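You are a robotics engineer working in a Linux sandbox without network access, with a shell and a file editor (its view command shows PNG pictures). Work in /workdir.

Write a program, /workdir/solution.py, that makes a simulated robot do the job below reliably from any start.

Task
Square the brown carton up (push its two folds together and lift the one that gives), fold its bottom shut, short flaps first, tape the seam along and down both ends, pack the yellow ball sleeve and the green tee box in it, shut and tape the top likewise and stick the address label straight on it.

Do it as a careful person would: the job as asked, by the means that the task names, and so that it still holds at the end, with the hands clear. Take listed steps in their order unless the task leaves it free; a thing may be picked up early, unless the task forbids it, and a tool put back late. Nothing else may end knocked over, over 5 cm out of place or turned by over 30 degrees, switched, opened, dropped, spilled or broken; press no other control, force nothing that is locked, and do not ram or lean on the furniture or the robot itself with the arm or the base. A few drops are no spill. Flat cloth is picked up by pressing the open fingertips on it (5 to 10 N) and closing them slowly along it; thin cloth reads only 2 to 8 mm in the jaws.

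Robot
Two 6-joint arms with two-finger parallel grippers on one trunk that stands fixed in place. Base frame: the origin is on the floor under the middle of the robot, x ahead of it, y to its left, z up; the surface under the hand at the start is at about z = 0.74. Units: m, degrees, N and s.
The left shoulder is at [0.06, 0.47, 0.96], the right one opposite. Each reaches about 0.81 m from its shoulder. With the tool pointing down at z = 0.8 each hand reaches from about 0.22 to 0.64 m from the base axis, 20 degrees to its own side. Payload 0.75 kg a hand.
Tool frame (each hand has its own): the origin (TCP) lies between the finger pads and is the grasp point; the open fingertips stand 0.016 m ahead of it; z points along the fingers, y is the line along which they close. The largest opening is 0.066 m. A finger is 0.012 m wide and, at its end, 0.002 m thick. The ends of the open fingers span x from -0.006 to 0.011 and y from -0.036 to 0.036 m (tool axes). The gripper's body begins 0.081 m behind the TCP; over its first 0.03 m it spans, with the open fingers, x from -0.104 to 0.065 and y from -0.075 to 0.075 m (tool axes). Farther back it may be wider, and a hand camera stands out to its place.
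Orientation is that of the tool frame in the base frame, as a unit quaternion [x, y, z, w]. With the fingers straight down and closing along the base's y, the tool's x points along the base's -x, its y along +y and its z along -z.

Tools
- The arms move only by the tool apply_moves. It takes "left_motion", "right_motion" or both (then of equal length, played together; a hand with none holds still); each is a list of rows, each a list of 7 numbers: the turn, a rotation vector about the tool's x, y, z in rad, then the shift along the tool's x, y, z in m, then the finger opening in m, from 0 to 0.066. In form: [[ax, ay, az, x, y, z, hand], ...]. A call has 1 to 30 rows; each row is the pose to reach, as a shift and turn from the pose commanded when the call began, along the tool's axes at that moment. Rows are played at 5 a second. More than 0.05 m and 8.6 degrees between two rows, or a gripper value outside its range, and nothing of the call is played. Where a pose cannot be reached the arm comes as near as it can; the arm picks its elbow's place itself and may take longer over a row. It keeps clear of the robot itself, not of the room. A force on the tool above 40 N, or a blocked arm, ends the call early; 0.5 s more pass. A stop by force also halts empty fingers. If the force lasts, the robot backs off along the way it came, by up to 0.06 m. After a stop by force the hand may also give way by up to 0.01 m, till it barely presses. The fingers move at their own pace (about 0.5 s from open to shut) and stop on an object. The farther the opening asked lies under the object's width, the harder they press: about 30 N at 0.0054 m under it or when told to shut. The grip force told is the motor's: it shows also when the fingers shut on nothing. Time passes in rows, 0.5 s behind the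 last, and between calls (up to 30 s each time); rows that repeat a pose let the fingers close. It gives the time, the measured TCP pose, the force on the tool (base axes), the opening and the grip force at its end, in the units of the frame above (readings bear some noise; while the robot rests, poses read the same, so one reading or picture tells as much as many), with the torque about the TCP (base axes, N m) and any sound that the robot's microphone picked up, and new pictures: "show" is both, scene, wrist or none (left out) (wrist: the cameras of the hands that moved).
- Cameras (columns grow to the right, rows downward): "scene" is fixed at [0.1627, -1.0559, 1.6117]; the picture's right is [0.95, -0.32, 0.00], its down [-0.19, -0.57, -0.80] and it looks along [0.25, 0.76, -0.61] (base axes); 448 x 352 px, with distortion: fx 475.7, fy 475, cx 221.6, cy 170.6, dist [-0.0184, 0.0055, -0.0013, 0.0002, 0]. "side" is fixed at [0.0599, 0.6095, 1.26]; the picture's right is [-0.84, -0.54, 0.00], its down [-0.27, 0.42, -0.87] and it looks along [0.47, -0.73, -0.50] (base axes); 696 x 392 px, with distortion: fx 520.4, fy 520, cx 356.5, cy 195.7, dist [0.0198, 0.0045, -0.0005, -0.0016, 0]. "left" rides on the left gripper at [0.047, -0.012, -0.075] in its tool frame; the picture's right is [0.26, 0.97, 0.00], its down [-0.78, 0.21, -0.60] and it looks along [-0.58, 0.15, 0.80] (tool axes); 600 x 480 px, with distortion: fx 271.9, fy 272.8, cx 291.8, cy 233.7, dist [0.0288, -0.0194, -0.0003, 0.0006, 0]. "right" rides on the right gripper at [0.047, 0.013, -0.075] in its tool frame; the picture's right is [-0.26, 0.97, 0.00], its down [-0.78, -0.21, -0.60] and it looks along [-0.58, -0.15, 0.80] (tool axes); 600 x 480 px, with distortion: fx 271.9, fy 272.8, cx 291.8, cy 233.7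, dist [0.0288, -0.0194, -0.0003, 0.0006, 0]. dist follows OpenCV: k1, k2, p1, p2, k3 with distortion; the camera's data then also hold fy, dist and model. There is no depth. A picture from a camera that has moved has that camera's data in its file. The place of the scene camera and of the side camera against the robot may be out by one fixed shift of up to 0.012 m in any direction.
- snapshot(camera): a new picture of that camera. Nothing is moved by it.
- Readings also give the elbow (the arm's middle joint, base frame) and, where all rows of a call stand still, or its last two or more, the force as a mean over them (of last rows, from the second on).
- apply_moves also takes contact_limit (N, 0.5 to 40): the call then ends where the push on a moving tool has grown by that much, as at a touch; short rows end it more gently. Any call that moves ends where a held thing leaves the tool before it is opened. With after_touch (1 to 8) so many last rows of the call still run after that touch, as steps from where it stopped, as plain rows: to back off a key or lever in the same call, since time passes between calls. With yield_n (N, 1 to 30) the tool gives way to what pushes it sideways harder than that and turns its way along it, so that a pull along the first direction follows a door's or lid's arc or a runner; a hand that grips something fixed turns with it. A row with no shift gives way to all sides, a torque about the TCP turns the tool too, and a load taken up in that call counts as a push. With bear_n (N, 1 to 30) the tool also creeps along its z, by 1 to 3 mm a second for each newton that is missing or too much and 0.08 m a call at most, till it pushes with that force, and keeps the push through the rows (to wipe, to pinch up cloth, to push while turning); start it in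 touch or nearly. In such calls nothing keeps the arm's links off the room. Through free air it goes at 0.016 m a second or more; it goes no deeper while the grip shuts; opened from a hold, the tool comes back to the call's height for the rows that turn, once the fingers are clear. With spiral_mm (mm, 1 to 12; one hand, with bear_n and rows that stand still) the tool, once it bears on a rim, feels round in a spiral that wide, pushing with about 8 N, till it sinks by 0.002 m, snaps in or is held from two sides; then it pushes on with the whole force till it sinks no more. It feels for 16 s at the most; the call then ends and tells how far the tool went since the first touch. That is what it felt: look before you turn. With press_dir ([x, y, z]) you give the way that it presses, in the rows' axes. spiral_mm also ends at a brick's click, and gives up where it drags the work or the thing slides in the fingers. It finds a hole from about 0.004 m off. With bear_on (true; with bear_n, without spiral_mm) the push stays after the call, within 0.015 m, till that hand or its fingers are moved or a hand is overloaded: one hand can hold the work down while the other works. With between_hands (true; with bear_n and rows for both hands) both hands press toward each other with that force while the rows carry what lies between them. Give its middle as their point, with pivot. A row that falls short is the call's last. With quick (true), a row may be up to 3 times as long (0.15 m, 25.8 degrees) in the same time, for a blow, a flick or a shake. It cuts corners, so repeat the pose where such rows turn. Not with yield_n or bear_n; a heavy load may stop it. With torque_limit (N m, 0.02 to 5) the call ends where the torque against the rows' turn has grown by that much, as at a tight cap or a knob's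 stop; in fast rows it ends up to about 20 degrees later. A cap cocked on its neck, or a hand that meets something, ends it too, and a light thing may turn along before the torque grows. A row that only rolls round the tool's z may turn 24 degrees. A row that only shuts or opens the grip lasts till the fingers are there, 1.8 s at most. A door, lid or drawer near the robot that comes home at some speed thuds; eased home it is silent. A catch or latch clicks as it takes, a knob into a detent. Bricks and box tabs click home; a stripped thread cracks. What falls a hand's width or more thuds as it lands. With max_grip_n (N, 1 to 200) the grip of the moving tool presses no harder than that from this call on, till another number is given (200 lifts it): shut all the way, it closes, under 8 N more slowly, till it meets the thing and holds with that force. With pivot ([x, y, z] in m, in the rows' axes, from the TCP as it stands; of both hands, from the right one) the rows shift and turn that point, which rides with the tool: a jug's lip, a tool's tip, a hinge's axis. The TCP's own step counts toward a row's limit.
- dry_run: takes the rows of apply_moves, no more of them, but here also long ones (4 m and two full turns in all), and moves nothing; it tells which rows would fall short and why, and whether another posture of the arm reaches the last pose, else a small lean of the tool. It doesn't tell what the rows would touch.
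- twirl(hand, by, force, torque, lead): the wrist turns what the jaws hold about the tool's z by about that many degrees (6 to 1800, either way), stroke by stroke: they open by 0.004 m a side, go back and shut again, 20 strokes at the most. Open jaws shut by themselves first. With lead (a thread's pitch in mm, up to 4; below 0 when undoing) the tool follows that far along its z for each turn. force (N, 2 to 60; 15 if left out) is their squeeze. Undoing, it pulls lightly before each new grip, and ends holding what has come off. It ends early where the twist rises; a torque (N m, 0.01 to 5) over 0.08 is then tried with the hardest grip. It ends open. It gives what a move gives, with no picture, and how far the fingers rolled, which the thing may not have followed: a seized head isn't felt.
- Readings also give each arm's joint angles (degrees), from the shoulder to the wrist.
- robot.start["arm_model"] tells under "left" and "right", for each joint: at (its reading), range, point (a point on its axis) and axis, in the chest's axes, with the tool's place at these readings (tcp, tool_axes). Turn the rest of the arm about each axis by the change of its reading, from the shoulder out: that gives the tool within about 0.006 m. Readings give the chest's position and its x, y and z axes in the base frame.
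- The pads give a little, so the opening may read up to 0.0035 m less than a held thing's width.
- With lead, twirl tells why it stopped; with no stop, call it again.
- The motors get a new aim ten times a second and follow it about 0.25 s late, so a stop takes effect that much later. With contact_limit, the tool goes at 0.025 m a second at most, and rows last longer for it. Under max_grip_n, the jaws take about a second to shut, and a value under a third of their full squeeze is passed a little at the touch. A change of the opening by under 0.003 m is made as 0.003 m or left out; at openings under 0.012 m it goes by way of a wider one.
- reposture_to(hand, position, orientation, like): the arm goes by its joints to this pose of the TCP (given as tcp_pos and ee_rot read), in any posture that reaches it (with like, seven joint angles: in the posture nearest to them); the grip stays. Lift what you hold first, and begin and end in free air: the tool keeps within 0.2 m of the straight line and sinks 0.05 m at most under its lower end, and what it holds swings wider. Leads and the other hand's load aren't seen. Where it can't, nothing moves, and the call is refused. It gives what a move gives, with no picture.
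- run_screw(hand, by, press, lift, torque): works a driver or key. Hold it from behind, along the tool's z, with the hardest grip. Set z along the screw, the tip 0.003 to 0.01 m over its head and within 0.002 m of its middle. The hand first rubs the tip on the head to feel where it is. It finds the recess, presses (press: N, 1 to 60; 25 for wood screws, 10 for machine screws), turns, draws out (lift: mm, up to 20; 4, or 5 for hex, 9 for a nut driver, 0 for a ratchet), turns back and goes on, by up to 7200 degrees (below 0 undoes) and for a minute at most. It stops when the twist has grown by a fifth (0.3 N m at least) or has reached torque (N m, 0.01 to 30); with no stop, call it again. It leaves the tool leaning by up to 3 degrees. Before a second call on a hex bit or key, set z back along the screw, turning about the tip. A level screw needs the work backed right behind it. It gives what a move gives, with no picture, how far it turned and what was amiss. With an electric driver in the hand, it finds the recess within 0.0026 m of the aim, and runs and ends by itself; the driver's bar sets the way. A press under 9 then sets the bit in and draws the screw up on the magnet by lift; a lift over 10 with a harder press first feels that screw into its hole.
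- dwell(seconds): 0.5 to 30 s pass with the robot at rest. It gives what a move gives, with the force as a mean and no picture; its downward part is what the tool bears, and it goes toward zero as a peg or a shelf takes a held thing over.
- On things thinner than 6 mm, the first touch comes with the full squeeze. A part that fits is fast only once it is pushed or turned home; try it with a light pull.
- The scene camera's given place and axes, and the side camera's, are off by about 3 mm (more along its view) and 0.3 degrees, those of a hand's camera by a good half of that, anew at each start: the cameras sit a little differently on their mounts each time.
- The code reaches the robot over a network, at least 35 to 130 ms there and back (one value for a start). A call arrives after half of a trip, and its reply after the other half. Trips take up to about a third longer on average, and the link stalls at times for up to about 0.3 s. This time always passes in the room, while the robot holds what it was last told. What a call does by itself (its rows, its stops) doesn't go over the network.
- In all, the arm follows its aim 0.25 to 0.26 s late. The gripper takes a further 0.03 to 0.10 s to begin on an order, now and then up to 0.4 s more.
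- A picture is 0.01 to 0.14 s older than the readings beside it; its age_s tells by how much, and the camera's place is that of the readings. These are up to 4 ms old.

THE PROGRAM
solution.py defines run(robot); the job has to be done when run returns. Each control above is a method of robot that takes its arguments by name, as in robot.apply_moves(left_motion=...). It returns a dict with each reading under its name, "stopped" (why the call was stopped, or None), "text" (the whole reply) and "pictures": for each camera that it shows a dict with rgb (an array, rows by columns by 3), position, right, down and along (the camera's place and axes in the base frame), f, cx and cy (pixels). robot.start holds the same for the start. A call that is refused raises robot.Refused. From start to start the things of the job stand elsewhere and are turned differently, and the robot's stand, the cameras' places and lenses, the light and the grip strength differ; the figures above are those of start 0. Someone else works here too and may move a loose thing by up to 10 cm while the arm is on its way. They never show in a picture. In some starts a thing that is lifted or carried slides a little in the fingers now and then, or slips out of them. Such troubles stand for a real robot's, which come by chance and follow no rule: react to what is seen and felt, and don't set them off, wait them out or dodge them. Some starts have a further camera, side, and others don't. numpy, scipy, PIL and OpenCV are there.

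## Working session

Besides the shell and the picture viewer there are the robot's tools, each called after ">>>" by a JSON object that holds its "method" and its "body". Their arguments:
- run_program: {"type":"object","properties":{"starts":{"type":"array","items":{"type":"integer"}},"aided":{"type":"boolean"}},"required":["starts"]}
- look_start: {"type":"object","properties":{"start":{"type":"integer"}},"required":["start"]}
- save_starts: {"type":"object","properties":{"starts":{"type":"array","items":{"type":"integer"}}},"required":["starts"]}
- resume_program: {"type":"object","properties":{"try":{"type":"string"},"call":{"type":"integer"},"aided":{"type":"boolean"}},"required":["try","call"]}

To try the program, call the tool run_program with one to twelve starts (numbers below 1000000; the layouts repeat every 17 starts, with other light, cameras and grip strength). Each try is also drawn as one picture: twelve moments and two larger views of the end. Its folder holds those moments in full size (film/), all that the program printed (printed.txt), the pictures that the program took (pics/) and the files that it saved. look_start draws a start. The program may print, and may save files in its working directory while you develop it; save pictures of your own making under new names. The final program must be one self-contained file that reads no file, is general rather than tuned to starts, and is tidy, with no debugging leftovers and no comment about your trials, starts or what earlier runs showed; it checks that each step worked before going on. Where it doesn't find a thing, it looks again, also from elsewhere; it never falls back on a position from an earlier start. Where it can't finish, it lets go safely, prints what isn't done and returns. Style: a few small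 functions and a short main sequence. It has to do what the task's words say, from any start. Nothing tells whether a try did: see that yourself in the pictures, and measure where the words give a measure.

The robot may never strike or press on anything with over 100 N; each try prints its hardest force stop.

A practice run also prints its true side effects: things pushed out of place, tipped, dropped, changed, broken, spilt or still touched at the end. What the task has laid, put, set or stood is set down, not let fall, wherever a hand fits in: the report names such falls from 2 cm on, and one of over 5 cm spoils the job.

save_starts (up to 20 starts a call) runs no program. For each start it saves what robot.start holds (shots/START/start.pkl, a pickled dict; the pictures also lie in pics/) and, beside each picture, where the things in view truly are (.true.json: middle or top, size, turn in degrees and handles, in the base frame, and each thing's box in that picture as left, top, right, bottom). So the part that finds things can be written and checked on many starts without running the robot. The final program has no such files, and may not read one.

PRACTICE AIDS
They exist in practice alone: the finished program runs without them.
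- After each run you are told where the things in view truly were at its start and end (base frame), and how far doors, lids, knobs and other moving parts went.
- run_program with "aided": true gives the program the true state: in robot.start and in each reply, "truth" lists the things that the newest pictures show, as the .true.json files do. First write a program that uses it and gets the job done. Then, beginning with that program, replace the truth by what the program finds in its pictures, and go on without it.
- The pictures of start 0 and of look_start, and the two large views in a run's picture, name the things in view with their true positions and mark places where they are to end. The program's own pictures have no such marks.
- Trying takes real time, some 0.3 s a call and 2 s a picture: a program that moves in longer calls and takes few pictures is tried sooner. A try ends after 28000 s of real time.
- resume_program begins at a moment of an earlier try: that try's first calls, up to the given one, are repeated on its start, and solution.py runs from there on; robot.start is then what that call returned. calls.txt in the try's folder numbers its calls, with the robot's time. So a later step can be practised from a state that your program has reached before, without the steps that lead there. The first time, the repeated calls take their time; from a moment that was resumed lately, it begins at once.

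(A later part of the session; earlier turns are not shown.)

```bash
cd /workdir/new; cat c_motion.py
```

```text
# ---------------------------------------------------------------- the robot

FURNITURE = [block([0, -2, 0], [2, 2, TABLE]), block([-0.3, -0.6, 0], [0.19, 0.6, 0.83])]


class Arm:
    """One arm. The robot reckons by the `nominal` chain; true poses come from `chain`, which is the `calibrated` one,
    shifted by what the hand's camera last saw."""

    def __init__(self, rig, side):
        self.rig, self.side, self.camera = rig, side, None
        self.chain = self.calibrated = self.nominal = Chain(side)
        self.held = self.in_hand = self.taken = self.origin = None
        self.grip = OPEN
        self.halt()

    def halt(self):
        """Take the place where the arm is as the one that it was sent to."""
        self.goal, self.sent, self.way = self.q, self.nominal.forward(self.q), np.zeros(6)
        self.push = self.pushed = np.zeros(3)

    @property
    def q(self):
        return np.radians(np.delete(self.rig.last[f"{self.side}_joint angles"], 2))

    @property
    def other(self):
        return self.rig.arms[self.side == "left"]

    @property
    def width(self):
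        return self.rig.last[f"{self.side}_width"]

    @property
    def tcp(self):
        return self.chain.forward(self.q)

    @property
    def aim(self):
        return self.chain.forward(self.goal)

    def take(self, thing):
        """From now on the thing goes with the hand."""
        self.held, self.origin, thing.floor = thing, thing.T, None
        self.in_hand = inv(self.tcp) @ thing.T
        self.taken = self.in_hand[:3, :3]

    def leave(self, T, floor=TABLE):
        """The thing that was held now rests about at T."""
        self.held.T, self.held.floor = T, floor
        self.held.grounded()
        self.held = None

    def body(self, q):
        elbow, wrist, T = self.chain.places(q)
        return carried(T, PALM) + [limb(elbow, wrist)]

    def front(self, q):
        load = carried(self.in_hand, self.held.parts()) if self.held else []
        return carried(self.chain.forward(q), fingers(self.width) + load)

    def obstacles(self, but=None):
        other = self.other
        return self.rig.furniture + self.rig.boxes(but, self.held) + other.body(other.goal) + other.front(other.goal)

    def command(self, q, way, push):
        """The pose to ask for, so that the arm gets to these joint angles in spite of sag and friction."""
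        return self.nominal.forward(q - self.chain.lag(q, way, self.held.mass if self.held else 0, push))

    def plan(self, poses):
        """For each pose the joint angles, the way in which each joint last moved, and the command."""
        qs, way, plan = self.chain.follow(self.goal, poses), self.way, []
        if qs is None:
            raise Failed(f"the {self.side} hand cannot follow its path")
        for before, q, push in zip([self.goal] + qs, qs, np.linspace(self.pushed, self.push, len(qs) + 1)[1:]):
            way = np.clip(way + (q - before) / 0.003, -1, 1)
            plan.append((q, way, self.command(q, way, push)))
        return plan

    def move(self, *goals, grip=None, step=0.025, **options):
        return self.rig.play({self: steps(self.aim, goals, step, 6)}, grip, **options)

    def shift(self, by, **options):
        return self.move(moved(self.aim, by), **options)

    def jaws(self, width, force=200):
        self.move(self.aim, self.aim, grip=width, max_grip_n=force)

    def grasp(self, T, force, least, most):
        """Go to T and shut the jaws there, on something of a thickness within these bounds."""
        self.move(T, step=0.012)
        self.jaws(0, force)
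        if not least <= self.width <= most:
            raise Failed(f"the {self.side} hand missed its hold")

    def let_go(self, width=0.035):
        self.push = np.zeros(3)
        self.jaws(width)
        ways = [moved(backed(self.aim, back), up * Z) for back, up in ((0.06, 0), (0.06, 0.02), (0.04, 0.04), (0, 0.06))]
        self.move(next((T for T in ways if self.chain.follow(self.goal, [blend(self.aim, T, 0.5), T])), self.aim), step=0.015)

    def lift_off(self):
        self.push = np.zeros(3)
        self.move(moved(self.aim, 0.015 * Z), backed(moved(self.aim, 0.015 * Z), 0.04), step=0.008)

    def press(self, force, T):
        """Press with this force on what lies about at T; gives how far off it turned out to be."""
        self.push, offset = force, np.zeros(3)
        for _ in range(6):
            self.move(moved(T, offset), moved(T, offset), step=0.005)
            sunk = (self.tcp - self.aim)[:3, 3] @ unit(force)
            offset = offset + sunk * unit(force)
            if abs(sunk) < 0.0015:
                return offset
        raise Failed(f"the {self.side} hand found nothing to press on")

    def repose(self, q):
        """Go to these joint angles by the joints."""
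        way = np.sign(q - self.goal)
        T = self.command(q, way, self.push)
        try:
            reply = self.rig.robot.reposture_to(hand=self.side, position=T[:3, 3].tolist(), like=np.insert(np.degrees(q), 2, 0).tolist(),
                                                orientation=Rotation.from_matrix(T[:3, :3]).as_quat().tolist())
        except self.rig.robot.Refused:
            if np.abs(q - self.goal).max() < 0.1:
                raise Failed(f"the {self.side} arm finds no way") from None
            self.repose((self.goal + q) / 2)
            return self.repose(q)
        self.sent, self.goal, self.way, self.pushed = T, q, way, self.push
        if self.rig.note(reply):
            raise Failed(f"the {self.side} arm was stopped on its way")

    def route(self, q):
        """Joint angles to pass on the way to q, round whatever is in the way."""
        boxes = self.obstacles()
        ends = [(end, gap(self.body(end) + self.front(end), boxes) - 0.002) for end in (self.goal, q)]

        def clear(a, b):
            share = 0.0
            while True:
                here = a + (b - a) * min(share, 1)
                room = gap(self.body(here) + self.front(here), boxes)
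                if room < min(0.03, *[least + 0.07 * travelled(here, end) for end, least in ends]):
                    return False
                if share >= 1:
                    return True
                share += max(0.025, room) / (travelled(a, b) + 1e-9)

        trees = [[self.goal]], [[q]]
        for turn in range(3000):
            grown, other = trees[turn % 2], trees[1 - turn % 2]
            path = grown[RANDOM.integers(len(grown))]
            if turn:
                step = RANDOM.uniform(0.1, 0.9) * RANDOM.normal([0, -0.3, -0.1, 0, 0, 0], [0.5, 0.3, 0.3, 0.7, 0.7, 0.7])
                via = np.clip(path[-1] + step, LOWEST + [0, 0.9, 0.3, 0.1, 0.1, 0.1], HIGHEST - [0, 0.1, 0.5, 0.1, 0.1, 0.1])
                if not clear(via, path[-1]):
                    continue
                path = path + [via]
                grown.append(path)
            rest = min(other, key=lambda branch: travelled(branch[-1], path[-1]))
            if clear(path[-1], rest[-1]):
                path, route = rest + path[::-1] if turn % 2 else path + rest[::-1], []
                while len(path) > 1:
                    path = path[next(k for k in range(len(path) - 1, 0, -1) if k == 1 or clear(path[0], path[k])):]
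                    route.append(path[0])
                return route
        raise Failed(f"the {self.side} arm finds no free way")

    def travel(self, q):
        self.chain = self.calibrated
        for via in self.route(q):
            for between in np.linspace(self.goal, via, int(np.abs(via - self.goal).max() / 1.3) + 2)[1:]:
                self.repose(between)

    def choose(self, path, options=((),), work=None, boxes=None, dislike=None, margin=0.012):
        """The option whose path(*option) is easiest and clearest: its cost, itself and its first joint angles.

        The hand keeps clear of the boxes; the fingers and what they hold keep clear of all things but the `work`."""
        boxes, others, best = boxes or self.obstacles(), self.rig.boxes(work, self.held), (np.inf, None, None)
        ways = [(cost + 0.05 * travelled(self.goal, qs[0]) + (dislike(*option) if dislike else 0), option, qs)
                for option in options for cost, qs in self.chain.postures(path(*option))]
        for cost, option, qs in sorted(ways, key=lambda way: way[0]):
            if cost >= best[0]:
                break
            room = min(gap([box for q in qs for box in self.body(q)], boxes),
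                       gap([box for q in qs for box in self.front(q)], others))
            cost += 2 * lacking(room, margin)
            if cost < best[0] and room > -0.004:
                best = cost, option, qs[0]
        return best

    def begin(self, path, options=((),), work=None, width=None, look=True, **rules):
        """Go to the start of the best path and give its option; choose anew if the work is seen to be elsewhere."""
        options = list(options)
        if width is not None and width != self.grip:
            self.jaws(width)
        for _ in range(4):
            _, option, q = self.choose(path, options, work, **rules)
            if option is None:
                raise Failed(f"the {self.side} hand has no room for its work")
            self.travel(q)
            if not (work and look):
                return option
            if self.rig.locate(work) < 0.015:
                self.move(path(*option)[0])
                return option
        raise Failed(f"the {work.name} does not stay in place")

    def watch(self, thing, around=80):
        """Go out of the way, to where the hand's camera looks at a thing from about this far round on its own side."""
        def path(azimuth, lean, away):
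            toward = heading(SIGN[self.side] * azimuth)
            R = axes(tilt(toward, lean), x=-toward)
            return [pose(thing.T[:3, 3] - R @ at(self.camera.mount, away * unit([0, -0.25, 1])), R)]

        self.begin(path, product(range(-20, 121, 20), (0, 15, 30, 45), (0.42, 0.52, 0.65, 0.8)), margin=0.05,
                   dislike=lambda azimuth, lean, away: abs(azimuth - around) / 100 + abs(lean - 15) / 200 + 3 * away)


class Rig:
    """Both arms, the cameras, and what is known of the room."""

    def __init__(self, robot):
        self.robot, self.last = robot, robot.start
        self.furniture, self.things = FURNITURE, []
        self.arms = self.left, self.right = Arm(self, "left"), Arm(self, "right")
        self.cameras = []
        for name, picture in robot.start["pictures"].items():
            arm, T = dict(zip(SIDES, self.arms)).get(name), pose(picture["position"], axes(picture["along"], x=picture["right"]))
            self.cameras.append(Camera(name, picture, inv(arm.tcp) @ T if arm else T, arm))
            if arm:
                arm.camera = self.cameras[-1]

    def boxes(self, *but):
        return [box for thing in self.things if thing not in but for box in thing.boxes()]

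    def note(self, reply):
        """Take in the robot's reply; gives why it stopped, if it did. A stop takes the push off both arms."""
        self.last, stopped = reply, reply.get("stopped") or ""
        for arm in self.arms:
            if stopped:
                arm.halt()
            if arm.held:
                arm.held.T = arm.tcp @ arm.in_hand
                if f"({arm.side} hand): the held thing left" in stopped:
                    arm.leave(pose(arm.held.T[:3, 3], arm.origin[:3, :3]))
        return stopped

    def heard(self, sound):
        return any(line.startswith("heard") and sound in line for line in self.last["text"].splitlines())

    def rows(self, paths, grip):
        """Plans for paths of equal length, with their steps split to the size that a row may have."""
        rows = {arm: [] for arm in paths}
        widths = {arm: np.broadcast_to(arm.grip if grip is None else grip, len(path)) for arm, path in paths.items()}
        for k, step in enumerate(zip(*[arm.plan(path) for arm, path in paths.items()])):
            before = [rows[arm][-1][2] if k else arm.sent for arm in paths]
            n = max(len(steps(A, [B], 0.048, 8.3)) for A, (_, _, B) in zip(before, step))
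            for arm, A, (q, way, B) in zip(paths, before, step):
                rows[arm] += [(q, way, blend(A, B, (i + 1) / n), widths[arm][k]) for i in range(n)]
        return rows

    def play(self, paths, grip=None, **options):
        """Play the arms' paths together; tells whether a touch that was asked for ended them."""
        rows = self.rows(paths, grip)
        for first in range(0, max(map(len, rows.values())), 30):
            batch = {arm: rows[arm][first:first + 30] for arm in paths}
            motions = {f"{arm.side}_motion": [[*rotvec(inv(arm.sent) @ T), *(inv(arm.sent) @ T)[:3, 3], float(width)]
                                              for _, _, T, width in batch[arm]] for arm in paths}
            reply = self.robot.apply_moves(**motions, **options)
            for arm in paths:
                (arm.goal, arm.way, arm.sent, arm.grip), arm.pushed = batch[arm][-1], arm.push
            stopped, short = self.note(reply), [arm for arm in paths if f"{arm.side} hand out of reach" in reply["text"]]
            for arm in paths if "row's line" in stopped else ():
                arm.sent = arm.command(arm.q, arm.way, arm.push)
            for arm in short:
                arm.halt()
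                arm.repose(arm.goal)
            if stopped and "contact_limit" in options and "held thing left" not in stopped:
                return True
            if short or stopped:
                raise Failed(f"a move ended early ({stopped or 'out of reach'})")
        return False

    def together(self, *stages, arms=None, step=0.025, turn=6.0):
        """Move the hands together through stages, each with a pose for either hand."""
        paths = {arm: [arm.aim] for arm in arms or self.arms}
        for stage in stages:
            n = max(len(steps(path[-1], [T], step, turn)) for path, T in zip(paths.values(), stage))
            for path, T in zip(paths.values(), stage):
                path += [blend(path[-1], T, (k + 1) / n) for k in range(n)]
        self.play({arm: path[1:] for arm, path in paths.items()})

    def view(self, camera):
        parts = []
        for arm in self.arms:
            parts += carried(arm.tcp, fingers(arm.width))
            if arm is not camera.arm:
                parts += arm.body(arm.q) + [limb(SHOULDER[arm.side], arm.chain.places(arm.q)[0])]
        return View(camera, camera.arm.tcp @ camera.mount if camera.arm else camera.mount).without(parts)

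    def shoot(self, view):
        return view.develop(self.robot.snapshot(camera=view.camera.name)["pictures"][view.camera.name])

    def views(self, points):
        """New pictures from the cameras that have some of the points in view."""
        self.note(self.robot.dwell(seconds=0.5))
        return [self.shoot(view) for view in map(self.view, self.cameras) if view.sees(points).mean() > 0.15]

    def locate(self, *things, reach=(0.12, 0.12, 0.5), guises=()):
        """Bring the poses of things, and those of the hands, up to date; gives how far off the first thing was."""
        views, before = self.views(scatter(things[0].looks(), 60)), corners(things[0].boxes())
        holding = [arm for arm in self.arms if arm.held in things]
        for arm in holding:
            arm.held.T = swivelled(views, arm.held, arm.tcp, self.boxes(arm.held))
        for view, shifted in zip(views, sight(views, things, self.boxes(*things), reach, guises=guises)):
            if view.camera.arm:
                view.camera.arm.chain = view.camera.arm.chain.shifted((shifted.T - view.T)[:3, 3])
        for arm in holding:
            arm.in_hand = inv(arm.tcp) @ arm.held.T
        return np.linalg.norm(corners(things[0].boxes()) - before, axis=1).max()

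    def redder(self, points, beside):
        """The share of the points that the cameras show redder than the points beside them."""
        votes = np.zeros(len(points))
        for view in self.views(points):
            free = (first_hit(self.boxes(), view.T[:3, 3], points - view.T[:3, 3]) > 1) & view.sees(points) & view.sees(beside)
            votes += free * np.clip(np.subtract(*sample(view.tint[..., 0], view.project([points, beside]))) - 0.06, -0.06, 0.06)
        return np.mean(votes > 0)
```

```bash
cd /workdir/new; sed -n 1,470p e_steps.py
```

```text
# ---------------------------------------------------------------- setting down, and trying again

def from_above(*path):
    return [moved(path[0], 0.06 * Z), *path]


def put_down(arm, place):
    """Set down what the hand holds, and let go."""
    hand = place @ pose(inv(arm.in_hand)[:3, 3], arm.taken.T)
    arm.begin(lambda: [moved(hand, 0.11 * Z), hand], margin=0.004)
    arm.move(moved(hand, 0.012 * Z), step=0.012)
    arm.leave(place)
    arm.move(moved(hand, 0.002 * Z), step=0.003)
    arm.jaws(min(arm.width + 0.025, OPEN))
    arm.shift(0.07 * Z, step=0.015)


def withdraw(arm):
    """Put back what the hand holds, and get it clear of whatever it touches."""
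    arm.push = np.zeros(3)
    with suppress(Failed):
        if arm.held:
            put_down(arm, arm.origin)
        else:
            arm.let_go(np.clip(arm.width, 0.035, OPEN))


def seek(rig, thing, arms):
    """Look for a thing with these hands, if need be from other sides and all over the table."""
    last = thing.T
    spots = sorted(grid((0.35, 0.55), np.arange(-0.65, 0.4, 0.25), last[2, 3]), key=lambda spot: distance(pose(spot), last))
    looks = [(last, 80, (0.12, 0.12, 0.8)), (last, 40, (0.3, 0.3, np.pi)), (last, 110, (0.3, 0.3, np.pi))]
    for thing.T, around, reach in looks + [(pose(spot, last[:3, :3]), 40, (0.21, 0.21, np.pi)) for spot in spots]:
        with suppress(Failed):
            for arm in arms:
                arm.watch(thing, around)
            return rig.locate(thing, reach=reach, guises=thing.guises())
    thing.T = last
    raise Failed(f"the {thing.name} is lost")


def strayed(rig, *things):
    """How far the first thing is from where it was thought to be, as far as the cameras show it from where they are."""
    try:
        return rig.locate(*things)
    except Failed:
        return 0.0


def attempt(step, rig, thing, *more, arms=None):
    """Do a step on a thing; where that fails, get the hands clear, look again and begin the step anew."""
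    for _ in range(6):
        try:
            return step(rig, thing, *more)
        except Failed as why:
            print(f"Beginning a step anew, as {why}.")
        for arm in arms or rig.arms:
            withdraw(arm)
        seek(rig, thing, arms or rig.arms)
        for arm in arms or rig.arms:
            arm.watch(rig.carton)
    return step(rig, thing, *more)


def dragging(carton, goal, x, z, lean, toward):
    """The path of a hand whose fingertips press on the carton's top, over the spot x, z, and draw it to a pose."""
    T = tool(np.r_[at(carton.T, [x, 0, z])[:2], corners(carton.boxes())[:, 2].max()], tilt(heading(toward), lean), x=-heading(toward))
    return from_above(T, goal @ inv(carton.T) @ T)


def drag(rig, carton, goal, spots):
    """Draw the carton toward a pose, with each of the hands on the best of its spots.

    The fingertips of a single hand draw best open and side by side; those of two hands are shut, so that it can turn.
    Chance has a say in the choice, so that fingertips that slip are set on another way the next time."""
    def dislike(x, z, lean, toward):
        return lean / 60 + RANDOM.uniform(0, 0.2) + 3 * (len(spots) == 1) * abs(heading(toward + 90) @ (goal - carton.T)[:3, 3])

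    path, ends = partial(dragging, carton, goal), []
    for arm, option in [(arm, arm.begin(path, spots[arm], carton, OPEN * (len(spots) == 1), dislike=dislike)) for arm in spots]:
        _, start, end = path(*option)
        ends.append(moved(end, arm.press(-7 * Z, start)))
        arm.push = arm.push + 3 * (end - start)[:3, 3] / max(distance(start, end), 0.02)
    rig.together(ends, arms=spots, step=0.01)
    carton.T = goal
    for arm in spots:
        arm.lift_off()
    rig.locate(carton, reach=(0.05, 0.05, 0.4))


def brushing(rig, start, end):
    """A cost for how close the carton comes to other things on its way between two poses."""
    way = [box for s in np.linspace(0.2, 1, 5) for box in rig.carton.placed(blend(start, end, s)).boxes()]
    return lacking(gap(way, rig.furniture[1:] + rig.boxes(rig.carton)), 0.025)


def next_stop(rig, start, goal):
    """Where to draw the carton next on its way to a pose, round what is in the way."""
    direct = blend(start, goal, 0.1 / max(distance(start, goal), 0.1))
    stops = [pose(start[:3, 3] + rot(Z, a) @ (direct - start)[:3, 3], direct[:3, :3]) for a in range(-60, 61, 15)]
    return min(stops, key=lambda stop: distance(stop, goal) / 0.05 + max(brushing(rig, start, stop), brushing(rig, goal, goal)))


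def slide(rig, carton, goal, hand):
    """Bring the carton to a pose. One hand only draws it along; it takes both to turn it, as it lies flat."""
    goal, directions = carton.placed(goal).T, range(-180, 180, 45)
    ends = {arm: list(product([-0.14 * SIGN[arm.side]], (-0.03, 0.03, 0.08), (0, 15, 30), directions)) for arm in rig.arms}
    for _ in range(8):
        stop = next_stop(rig, carton.T, goal)
        if carton.skew < 10 and angle(carton.T, goal) > 6 and all(
                arm.choose(partial(dragging, carton, stop), ends[arm], carton)[0] < 1 for arm in ends):
            drag(rig, carton, stop, ends)
        elif distance(carton.T, goal) > 0.015:
            hand.other.watch(carton)
            stop = next_stop(rig, carton.T, pose(goal[:3, 3], carton.T[:3, :3]))
            drag(rig, carton, stop, {hand: list(product([0], [0], (0, 12), directions))})
        else:
            return
    raise Failed("the carton does not slide into place")


# ---------------------------------------------------------------- squaring the carton

def fold(skew):
    """Where the fold that gives is, in the frame of the wall that lies on the table."""
    return LENGTH / 2 * X + WIDTH * heading(skew)


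def on_lying(carton, tip, lean, x, sway=0.0):
    """A tool pose given in the frame of the wall that lies on the table: x toward the fold that gives, y up."""
    return carton.T @ carton.wall(2) @ pose(tip, rot(Y, sway)) @ tool(np.zeros(3), rot(Z, lean) @ -Y, x=x)


def at_low_fold(carton, off, along, sway, k):
    return on_lying(carton, np.array([-LENGTH / 2 - 0.001 - off, -CARD, along]), 45, k * Z, sway)


LOW_FOLD = list(product((0, -0.015, 0.015), (0, -20, 20), (-1, 1)))


def at_high_fold(carton, skew, off=0.0):
    return on_lying(carton, fold(skew) + [0.005 + off, 0.001, 0], -38, X)


def on_upper_wall(carton, skew, side):
    along, lean = {"left": (0.16, 35), "right": (0.04, -17)}[side]
    return on_lying(carton, fold(skew) + [-along, 0.005, 0], lean, SIGN[side] * X)


def push_folds(rig, carton):
    """Push the two folds together and lift the one that gives, till the walls stand upright."""
    left, right = rig.arms
    first = carton.skew if carton.skew > 5 else 0
    spot = left.begin(lambda *spot: from_above(at_low_fold(carton, 0.012, *spot)), LOW_FOLD, carton, 0.0, margin=0.005,
                      dislike=lambda along, sway, _: 20 * abs(along) + abs(sway) / 50)
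    right.begin(lambda: from_above(at_high_fold(carton, first, 0.012), at_high_fold(carton, 90)), work=carton, width=OPEN)
    low = moved(at_low_fold(carton, 0, *spot), left.press(-4 * Z, at_low_fold(carton, 0.012, *spot)))
    offset = RANDOM.uniform(-0.004, 0) * Z if first else right.press(-4 * Z, at_high_fold(carton, 0, 0.012))
    right.move(moved(at_high_fold(carton, first, 0.012), offset), step=0.01)
    rig.together(*[(low, moved(at_high_fold(carton, first), offset))] * 2, step=0.005)
    foot = (carton.T @ carton.wall(2))[:3, :3]
    for skew in [first, first, first + 3] + [skew for skew in (10, 20, 40, 60, 75, 88) if skew > first + 6]:
        force = np.interp(skew, (20, 40, 75, 88), (22, 12, 10, 6))
        right.push = force * foot @ unit(-LENGTH / 2 * X - fold(skew) - 0.05 * Y * (skew > 20))
        left.push, right.push = -right.push * [1, 1, 0] - 3 * Z, right.push - 3 * Z * (skew == 0)
        rig.together(*[(low, moved(at_high_fold(carton, skew), offset))] * 2, step=0.005 if skew < 40 else 0.01)
    carton.become(carton.skewed(91))
    carton.spread = RACKING
    left.push, right.push = np.zeros(3), -2 * foot[:, 0] - 6 * Z
    rig.together(*[(left.aim, moved(right.aim, -0.003 * Z))] * 3)
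    left.shift(0.015 * Z - 0.02 * foot[:, 0], step=0.005)


def overbend(rig, carton):
    """While the left hand keeps the walls up, the right one takes over and bends them on, for they spring back."""
    left, right = rig.arms

    def top(side, skew=None):
        return on_upper_wall(carton, skew or carton.skew, side)

    left.begin(lambda: from_above(top("left")), work=carton, width=OPEN)
    if carton.skew < 75:
        raise Failed("the fold did not give")
    left.press(-10 * Z, top("left"))
    right.push = np.zeros(3)
    right.move(moved(right.aim, 0.015 * Z), moved(top("right"), 0.015 * Z), step=0.008)
    offset = right.press(-10 * Z, top("right"))
    left.lift_off()
    left.watch(carton, 100)
    for skew in (100, 110, 120, 130, 134):
        right.push = carton.T[:3, 0] - np.interp(skew, (100, 120), (10, 3)) * Z
        right.move(moved(top("right", skew), offset), step=0.01)
    right.push = np.zeros(3)
    right.move(*[moved(top("right", skew), offset) for skew in range(130, 75, -5)], step=0.01)
    carton.become(carton.skewed(80))
    right.lift_off()


def over_edge(x, lean, k):
    """The tool's pose in a flap's frame, with the jaws over the flap's end."""
    return tool(np.array([x, -CARD / 2, FLAP - 0.028]), rot(Y, lean) @ -Z, y=k * Y)


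def carrying(carton, place, pitch, lean, k):
    """The path of the hand that takes the lying carton by its topmost flap and sets it down at a place."""
    goal, hold = carton.placed(place).T, carton.crease(3) @ over_edge(0, lean, k)
    taken, halfway = swung(hold, rot(X, pitch)), blend(carton.T, goal, 0.4)
    halfway[2, 3] = TABLE + 0.19
    down = moved(goal, 0.001 * Z) @ (hold if goal[2, 2] > 0.9 else taken)
    return [backed(carton.T @ taken, 0.06), carton.T @ taken, halfway @ hold, moved(goal, 0.045 * Z) @ hold, down, backed(down, 0.06)]


CARRYING = list(product((22, 35), (-10, -20, -35, -50, -65), (1, -1)))


def carry(rig, carton, place):
    arm, path = rig.right, partial(carrying, carton, place)
    rig.left.watch(carton.placed(rig.bench), 100)
    _, taken, *rest, _ = path(*arm.begin(path, CARRYING, carton, 0.04, margin=0.02,
                                         dislike=lambda pitch, lean, k: pitch / 30 + abs(lean + 20) / 100))
    arm.grasp(taken, 22, 0.001, 0.014)
    arm.take(carton)
    arm.move(*rest, step=0.012)
    arm.leave(place)
    arm.let_go()


def square(rig, carton):
    place = carton.placed(rig.squaring_place, skew=2.0).skewed(carton.skew).T
    carton.spread = SLIDING if carton.skew < 10 else RACKING
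    if carton.skew < 10:
        slide(rig, carton, place, rig.right)
    elif distance(carton.T, place) > 0.05 or angle(carton.T, place) > 15:
        carry(rig, carton, place)
    push_folds(rig, carton)
    overbend(rig, carton)
    rig.locate(carton)
    if carton.skew < 65:
        raise Failed("the carton fell flat again")


def stand_up(rig, carton):
    if carton.T[2, 2] < 0.9:
        if carton.skew < 65:
            square(rig, carton)
        carry(rig, carton, rig.bench)
    carton.spread = FLAPPING


# ---------------------------------------------------------------- folding the flaps

def beside(rig, arm, side):
    """What the hand has to keep clear of while it works on a flap."""
    return arm.obstacles(rig.carton) + carried(rig.carton.T, rig.carton.parts(but=side))


def take_flap(arm, T):
    arm.grasp(T, 22, 0.001, 0.012)


def hold(rig, carton, arm, place):
    """Take the near long flap and slide the carton to a place.

    Once the carton has a floor, and so cannot tip or rack, the flap is also leant out of the short flaps' way."""
    def path(lean, k):
        hand = over_edge(0.07 * SIGN[arm.side], lean * SIGN[arm.side], k)
        there = carton.placed(place).flap(2, -6 if carton.lower.any() else None)
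        return [backed(carton.flap(2) @ hand, 0.06), carton.flap(2) @ hand, there @ hand]

    option = arm.begin(path, product((15, 30, 45, 60), (1, -1)), carton, 0.035, dislike=lambda lean, k: ((lean - 35) / 60) ** 2)
    _, start, end = path(*option)
    take_flap(arm, start)
    arm.move(moved(end, 0.002 * Z), end, step=0.01)
    carton.T, carton.upper[2] = carton.placed(place).T, -2


def crease_short(rig, carton):
    """Break the right short flap's crease by bending it in the jaws, or else a push on it would rack the walls."""
    arm = rig.right

    def bent(x, lean, k, folds):
        return [moved(carton.flap(1, a), 0.002 * Z) @ over_edge(x, lean, k) for a in folds]

    def path(x, lean, k, to):
        poses = bent(x, lean, k, np.linspace(carton.upper[1], to, 4))
        return [backed(poses[0], 0.06), *poses]

    *grip, to = arm.begin(path, product((-0.035, 0, 0.035), range(-45, 46, 15), (1, -1), (36, 42, 48)), carton, 0.035,
                          boxes=beside(rig, arm, 1), dislike=lambda x, lean, k, to: (lean / 90) ** 2 - to / 25)
    take_flap(arm, path(*grip, to)[1])
    arm.move(*bent(*grip, np.r_[np.linspace(carton.upper[1], to, 12), np.linspace(to, 20, 5)]))
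    carton.upper[1] = 20
    arm.let_go()


def push_short(rig, carton, side, to):
    """Push a short flap over with the shut fingertips; gives the way back.

    They push near its end and close to the wall that is held, for there they rack the walls the least."""
    arm, near = rig.arms[side], 1 - 2 * side

    def pushing(option, folds, off=0.0):
        sway, lean, k = option
        tips = [rot(X, -a) @ [0.056 * near, -CARD - 0.002 - off, 0.063] for a in folds]
        return [carton.skewed(90).flap(side, 0) @ tool(tip, rot(Y, -near * sway) @ tilt(Y, lean), x=k * X) for tip in tips]

    def folds(count):
        return np.linspace(min(carton.upper[side], 30), to, count)

    option = arm.begin(lambda *option: pushing(option, folds(1), 0.045) + pushing(option, folds(5)), product((18, 24), (15, 30), (1, -1)),
                       carton, 0.0, boxes=beside(rig, arm, side), dislike=lambda sway, lean, k: sway / 100)
    arm.move(*pushing(option, folds(1), 0.012))
    arm.move(*pushing(option, folds(28)), step=0.005)
    carton.become(carton.skewed(90))
    carton.upper[side] = 90
    return pushing(option, np.linspace(to, 50, 8)) + pushing(option, [40], 0.04)


def pinch_short(rig, carton):
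    """Pinch the right short flap down against its wall, so that it springs back no further than shut."""
    arm = rig.right

    def path(x, sway, k):
        return [carton.flap(1, 0) @ tool(np.array([x, y, z]), rot(Y, -sway) @ -Z, x=k * X)
                for y, z in ((0.018, 0.07), (0.018, -0.026), (0, -0.026))]

    above, wide, narrow = path(*arm.begin(path, product((0.015, 0.03, 0.04, 0.05), (10, 20, 30), (1, -1)), carton, OPEN,
                                          look=False, boxes=beside(rig, arm, 1), margin=0.02))
    arm.move(wide, step=0.008)
    with suppress(Failed):  # the flap's end slips along the pad, which the robot may take for a loss
        arm.move(*[blend(wide, narrow, s) for s in (0.25, 0.5, 0.75)], grip=[0.055, 0.045, 0.035])
    with suppress(Failed):
        arm.move(narrow, narrow, grip=0.009)
    with suppress(Failed):
        arm.jaws(0, 10)
    doubled = arm.width > 1.5 * CARD
    with suppress(Failed):
        arm.move(*[blend(narrow, wide, s) for s in (0.5, 1, 1)], grip=[0.04, 0.055, 0.055])
    arm.move(wide, above, grip=0.055)
    carton.upper[1] = 90 if doubled else 10
    if not doubled:
        raise Failed("the short flap has not gone down")


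def bend_long(rig, carton, side, back_to):
    """The right hand takes a long flap by its side edge, bends it over and eases it back a way; it keeps hold."""
    arm, end = rig.right, 1 if side == 2 else -1

    def bent(lean, k, folds):
        hand = tool(np.array([end * (LENGTH / 2 - 0.023), -CARD / 2, 0.06]), rot(Y, end * lean) @ -Z, y=k * Y)
        return [carton.flap(side, a) @ hand for a in folds]

    def path(*grip):
        poses = bent(*grip, np.linspace(carton.upper[side], 78, 4))
        return [backed(poses[0], 0.06), *poses]

    grip = arm.begin(path, product((60, 75, 90, 105), (1, -1)), carton, 0.035, boxes=beside(rig, arm, side),
                     dislike=lambda lean, k: ((lean - 90) / 60) ** 2)
    take_flap(arm, path(*grip)[1])
    if side == 2:
        carton.T = carton.placed(rig.bench).T
        arm.move(path(*grip)[1], step=0.01)
    arm.move(*bent(*grip, np.r_[np.linspace(carton.upper[side], 78, 16), np.linspace(78, back_to, 6)]))
    carton.upper[side] = back_to - 3


def on_flaps(rig, carton, way):
    """Bring the left hand over the seam; gives its poses on a way of places across and above the seam."""
    def path(lean, k):
        return [carton.T @ tool(np.array([0.065, y, TOP + z]), tilt(-X, lean), y=k * Y) for y, z in way]

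    return path(*rig.left.begin(path, product((30, 40, 45), (1, -1)), carton, OPEN, dislike=lambda lean, k: -lean / 100))


def press_flaps(rig, carton, T):
    rig.left.press(-12 * Z, T)
    rig.left.jaws(0.036)
    if rig.left.press(-16 * Z, T)[2] > 0.012:
        raise Failed("the flaps do not lie flat")
    carton.upper[:] = 90


def shut_right(rig, carton):
    """Fold the right short flap in, while the left hand holds the carton."""
    if not carton.lower.any() and carton.upper[1] < 12:
        crease_short(rig, carton)
    hold(rig, carton, rig.left, rig.bench)
    rig.right.move(*push_short(rig, carton, 1, 110), step=0.01)
    carton.upper[1] = 56
    pinch_short(rig, carton)


def shut_left(rig, carton):
    """Fold the left short flap in, and the far long flap over it, which then keeps it from coming up."""
    hold(rig, carton, rig.right, rig.bench)
    rig.left.let_go()
    way_back = push_short(rig, carton, 0, 99)
    rig.right.let_go()
    bend_long(rig, carton, 3, 33)
    rig.right.let_go()
    rig.left.move(*way_back, step=0.01)
    rig.left.watch(carton)


def shut_long(rig, carton):
    """Fold the near long flap over, and press both long flaps down with the left hand, which stays there."""
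    bend_long(rig, carton, 2, 62)
    _, *over, half, flat = on_flaps(rig, carton, ((-0.027, 0.097), (-0.027, 0.055), (-0.004, 0.044), (0.002, 0.025), (0, 0.002)))
    rig.left.move(*over, step=0.008)
    rig.left.push = -6 * Z
    rig.left.move(half, step=0.004)
    rig.right.let_go(0.025)
    press_flaps(rig, carton, flat)


def shut(rig, carton):
    for step in (shut_right, shut_left, shut_long):
        attempt(step, rig, carton)


# ---------------------------------------------------------------- taping

def take_gun(rig, gun):
    """Take the gun by the front of its handle; as it is lifted, it tips till the handle's end bears on the hand.

    It belongs where it first lay, or where someone else has put it since."""
    arm = rig.right

    def path(lean):
        T = gun.T @ pose([-0.055, -0.018, -0.003], axes(tilt(X, lean), x=-X))
        return [gun.T @ pose([-0.09, -0.018, 0.15], axes(-Z, x=-X)), moved(T, 0.1 * Z), T]

    left_at = gun.T
    _, above, taken = path(*arm.begin(path, [(34,), (26,), (18,), (10,)], gun, 0.045, margin=0.002, dislike=lambda lean: -lean / 40))
    arm.move(above)
    if distance(gun.T, left_at) > 0.03:
        rig.gun_place = gun.T
    arm.grasp(taken, 200, 0.012, 0.026)
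    arm.take(gun)
    arm.origin, arm.in_hand = rig.gun_place, inv(pose([-0.061, -0.018, -0.005], axes(tilt(X, 38), x=-X)))
    arm.move(moved(taken, 0.12 * Z), step=0.01)


def rolling(rig, x, z, lean=0.0, pry=0.0):
    """The tool's pose with the gun upright and its roller x along the seam and z above the carton's top."""
    R = rot(Y, lean) @ axes(Y, x=-Z)
    T = pose(np.array([x, 0, TOP + z]) - R @ ROLLER, R) @ inv(rig.right.in_hand)
    return rig.carton.T @ swung(T, rot(Y, -pry))


WALL, TAPE_START, TAPE_END = -LENGTH / 2 - CARD - ROLLER_RADIUS, -0.048, 0.03


def roll_up(rig, carton):
    """Stick the tape's end on the right wall and roll it up to the wall's edge."""
    arm, hand = rig.right, partial(rolling, rig)
    arm.begin(lambda: [hand(WALL - 0.04, 0.02), hand(WALL, TAPE_START, 8), hand(WALL, TAPE_START, 8, 18), hand(WALL, 0.012),
                       hand(TAPE_END, 0.012), hand(TAPE_END, 0.11, -25)], work=carton, look=False)
    rig.locate(carton, rig.gun)
    arm.move(hand(WALL - 0.04, 0.02), hand(WALL - 0.02, TAPE_START, 8))
    arm.push = 4 * carton.T[:3, 0]
    for pry in range(8, 24, 3):
        arm.move(hand(WALL, TAPE_START, 8, pry), step=0.005)
        if rig.heard("rip"):
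            break
    arm.move(hand(WALL, TAPE_START, 8, pry + 2), hand(WALL, 0.002, 8, pry + 2), step=0.003)
    arm.push = np.zeros(3)
    arm.move(hand(WALL - 0.003, 0.004, 8), hand(WALL, 0.026, 4), step=0.005)
```

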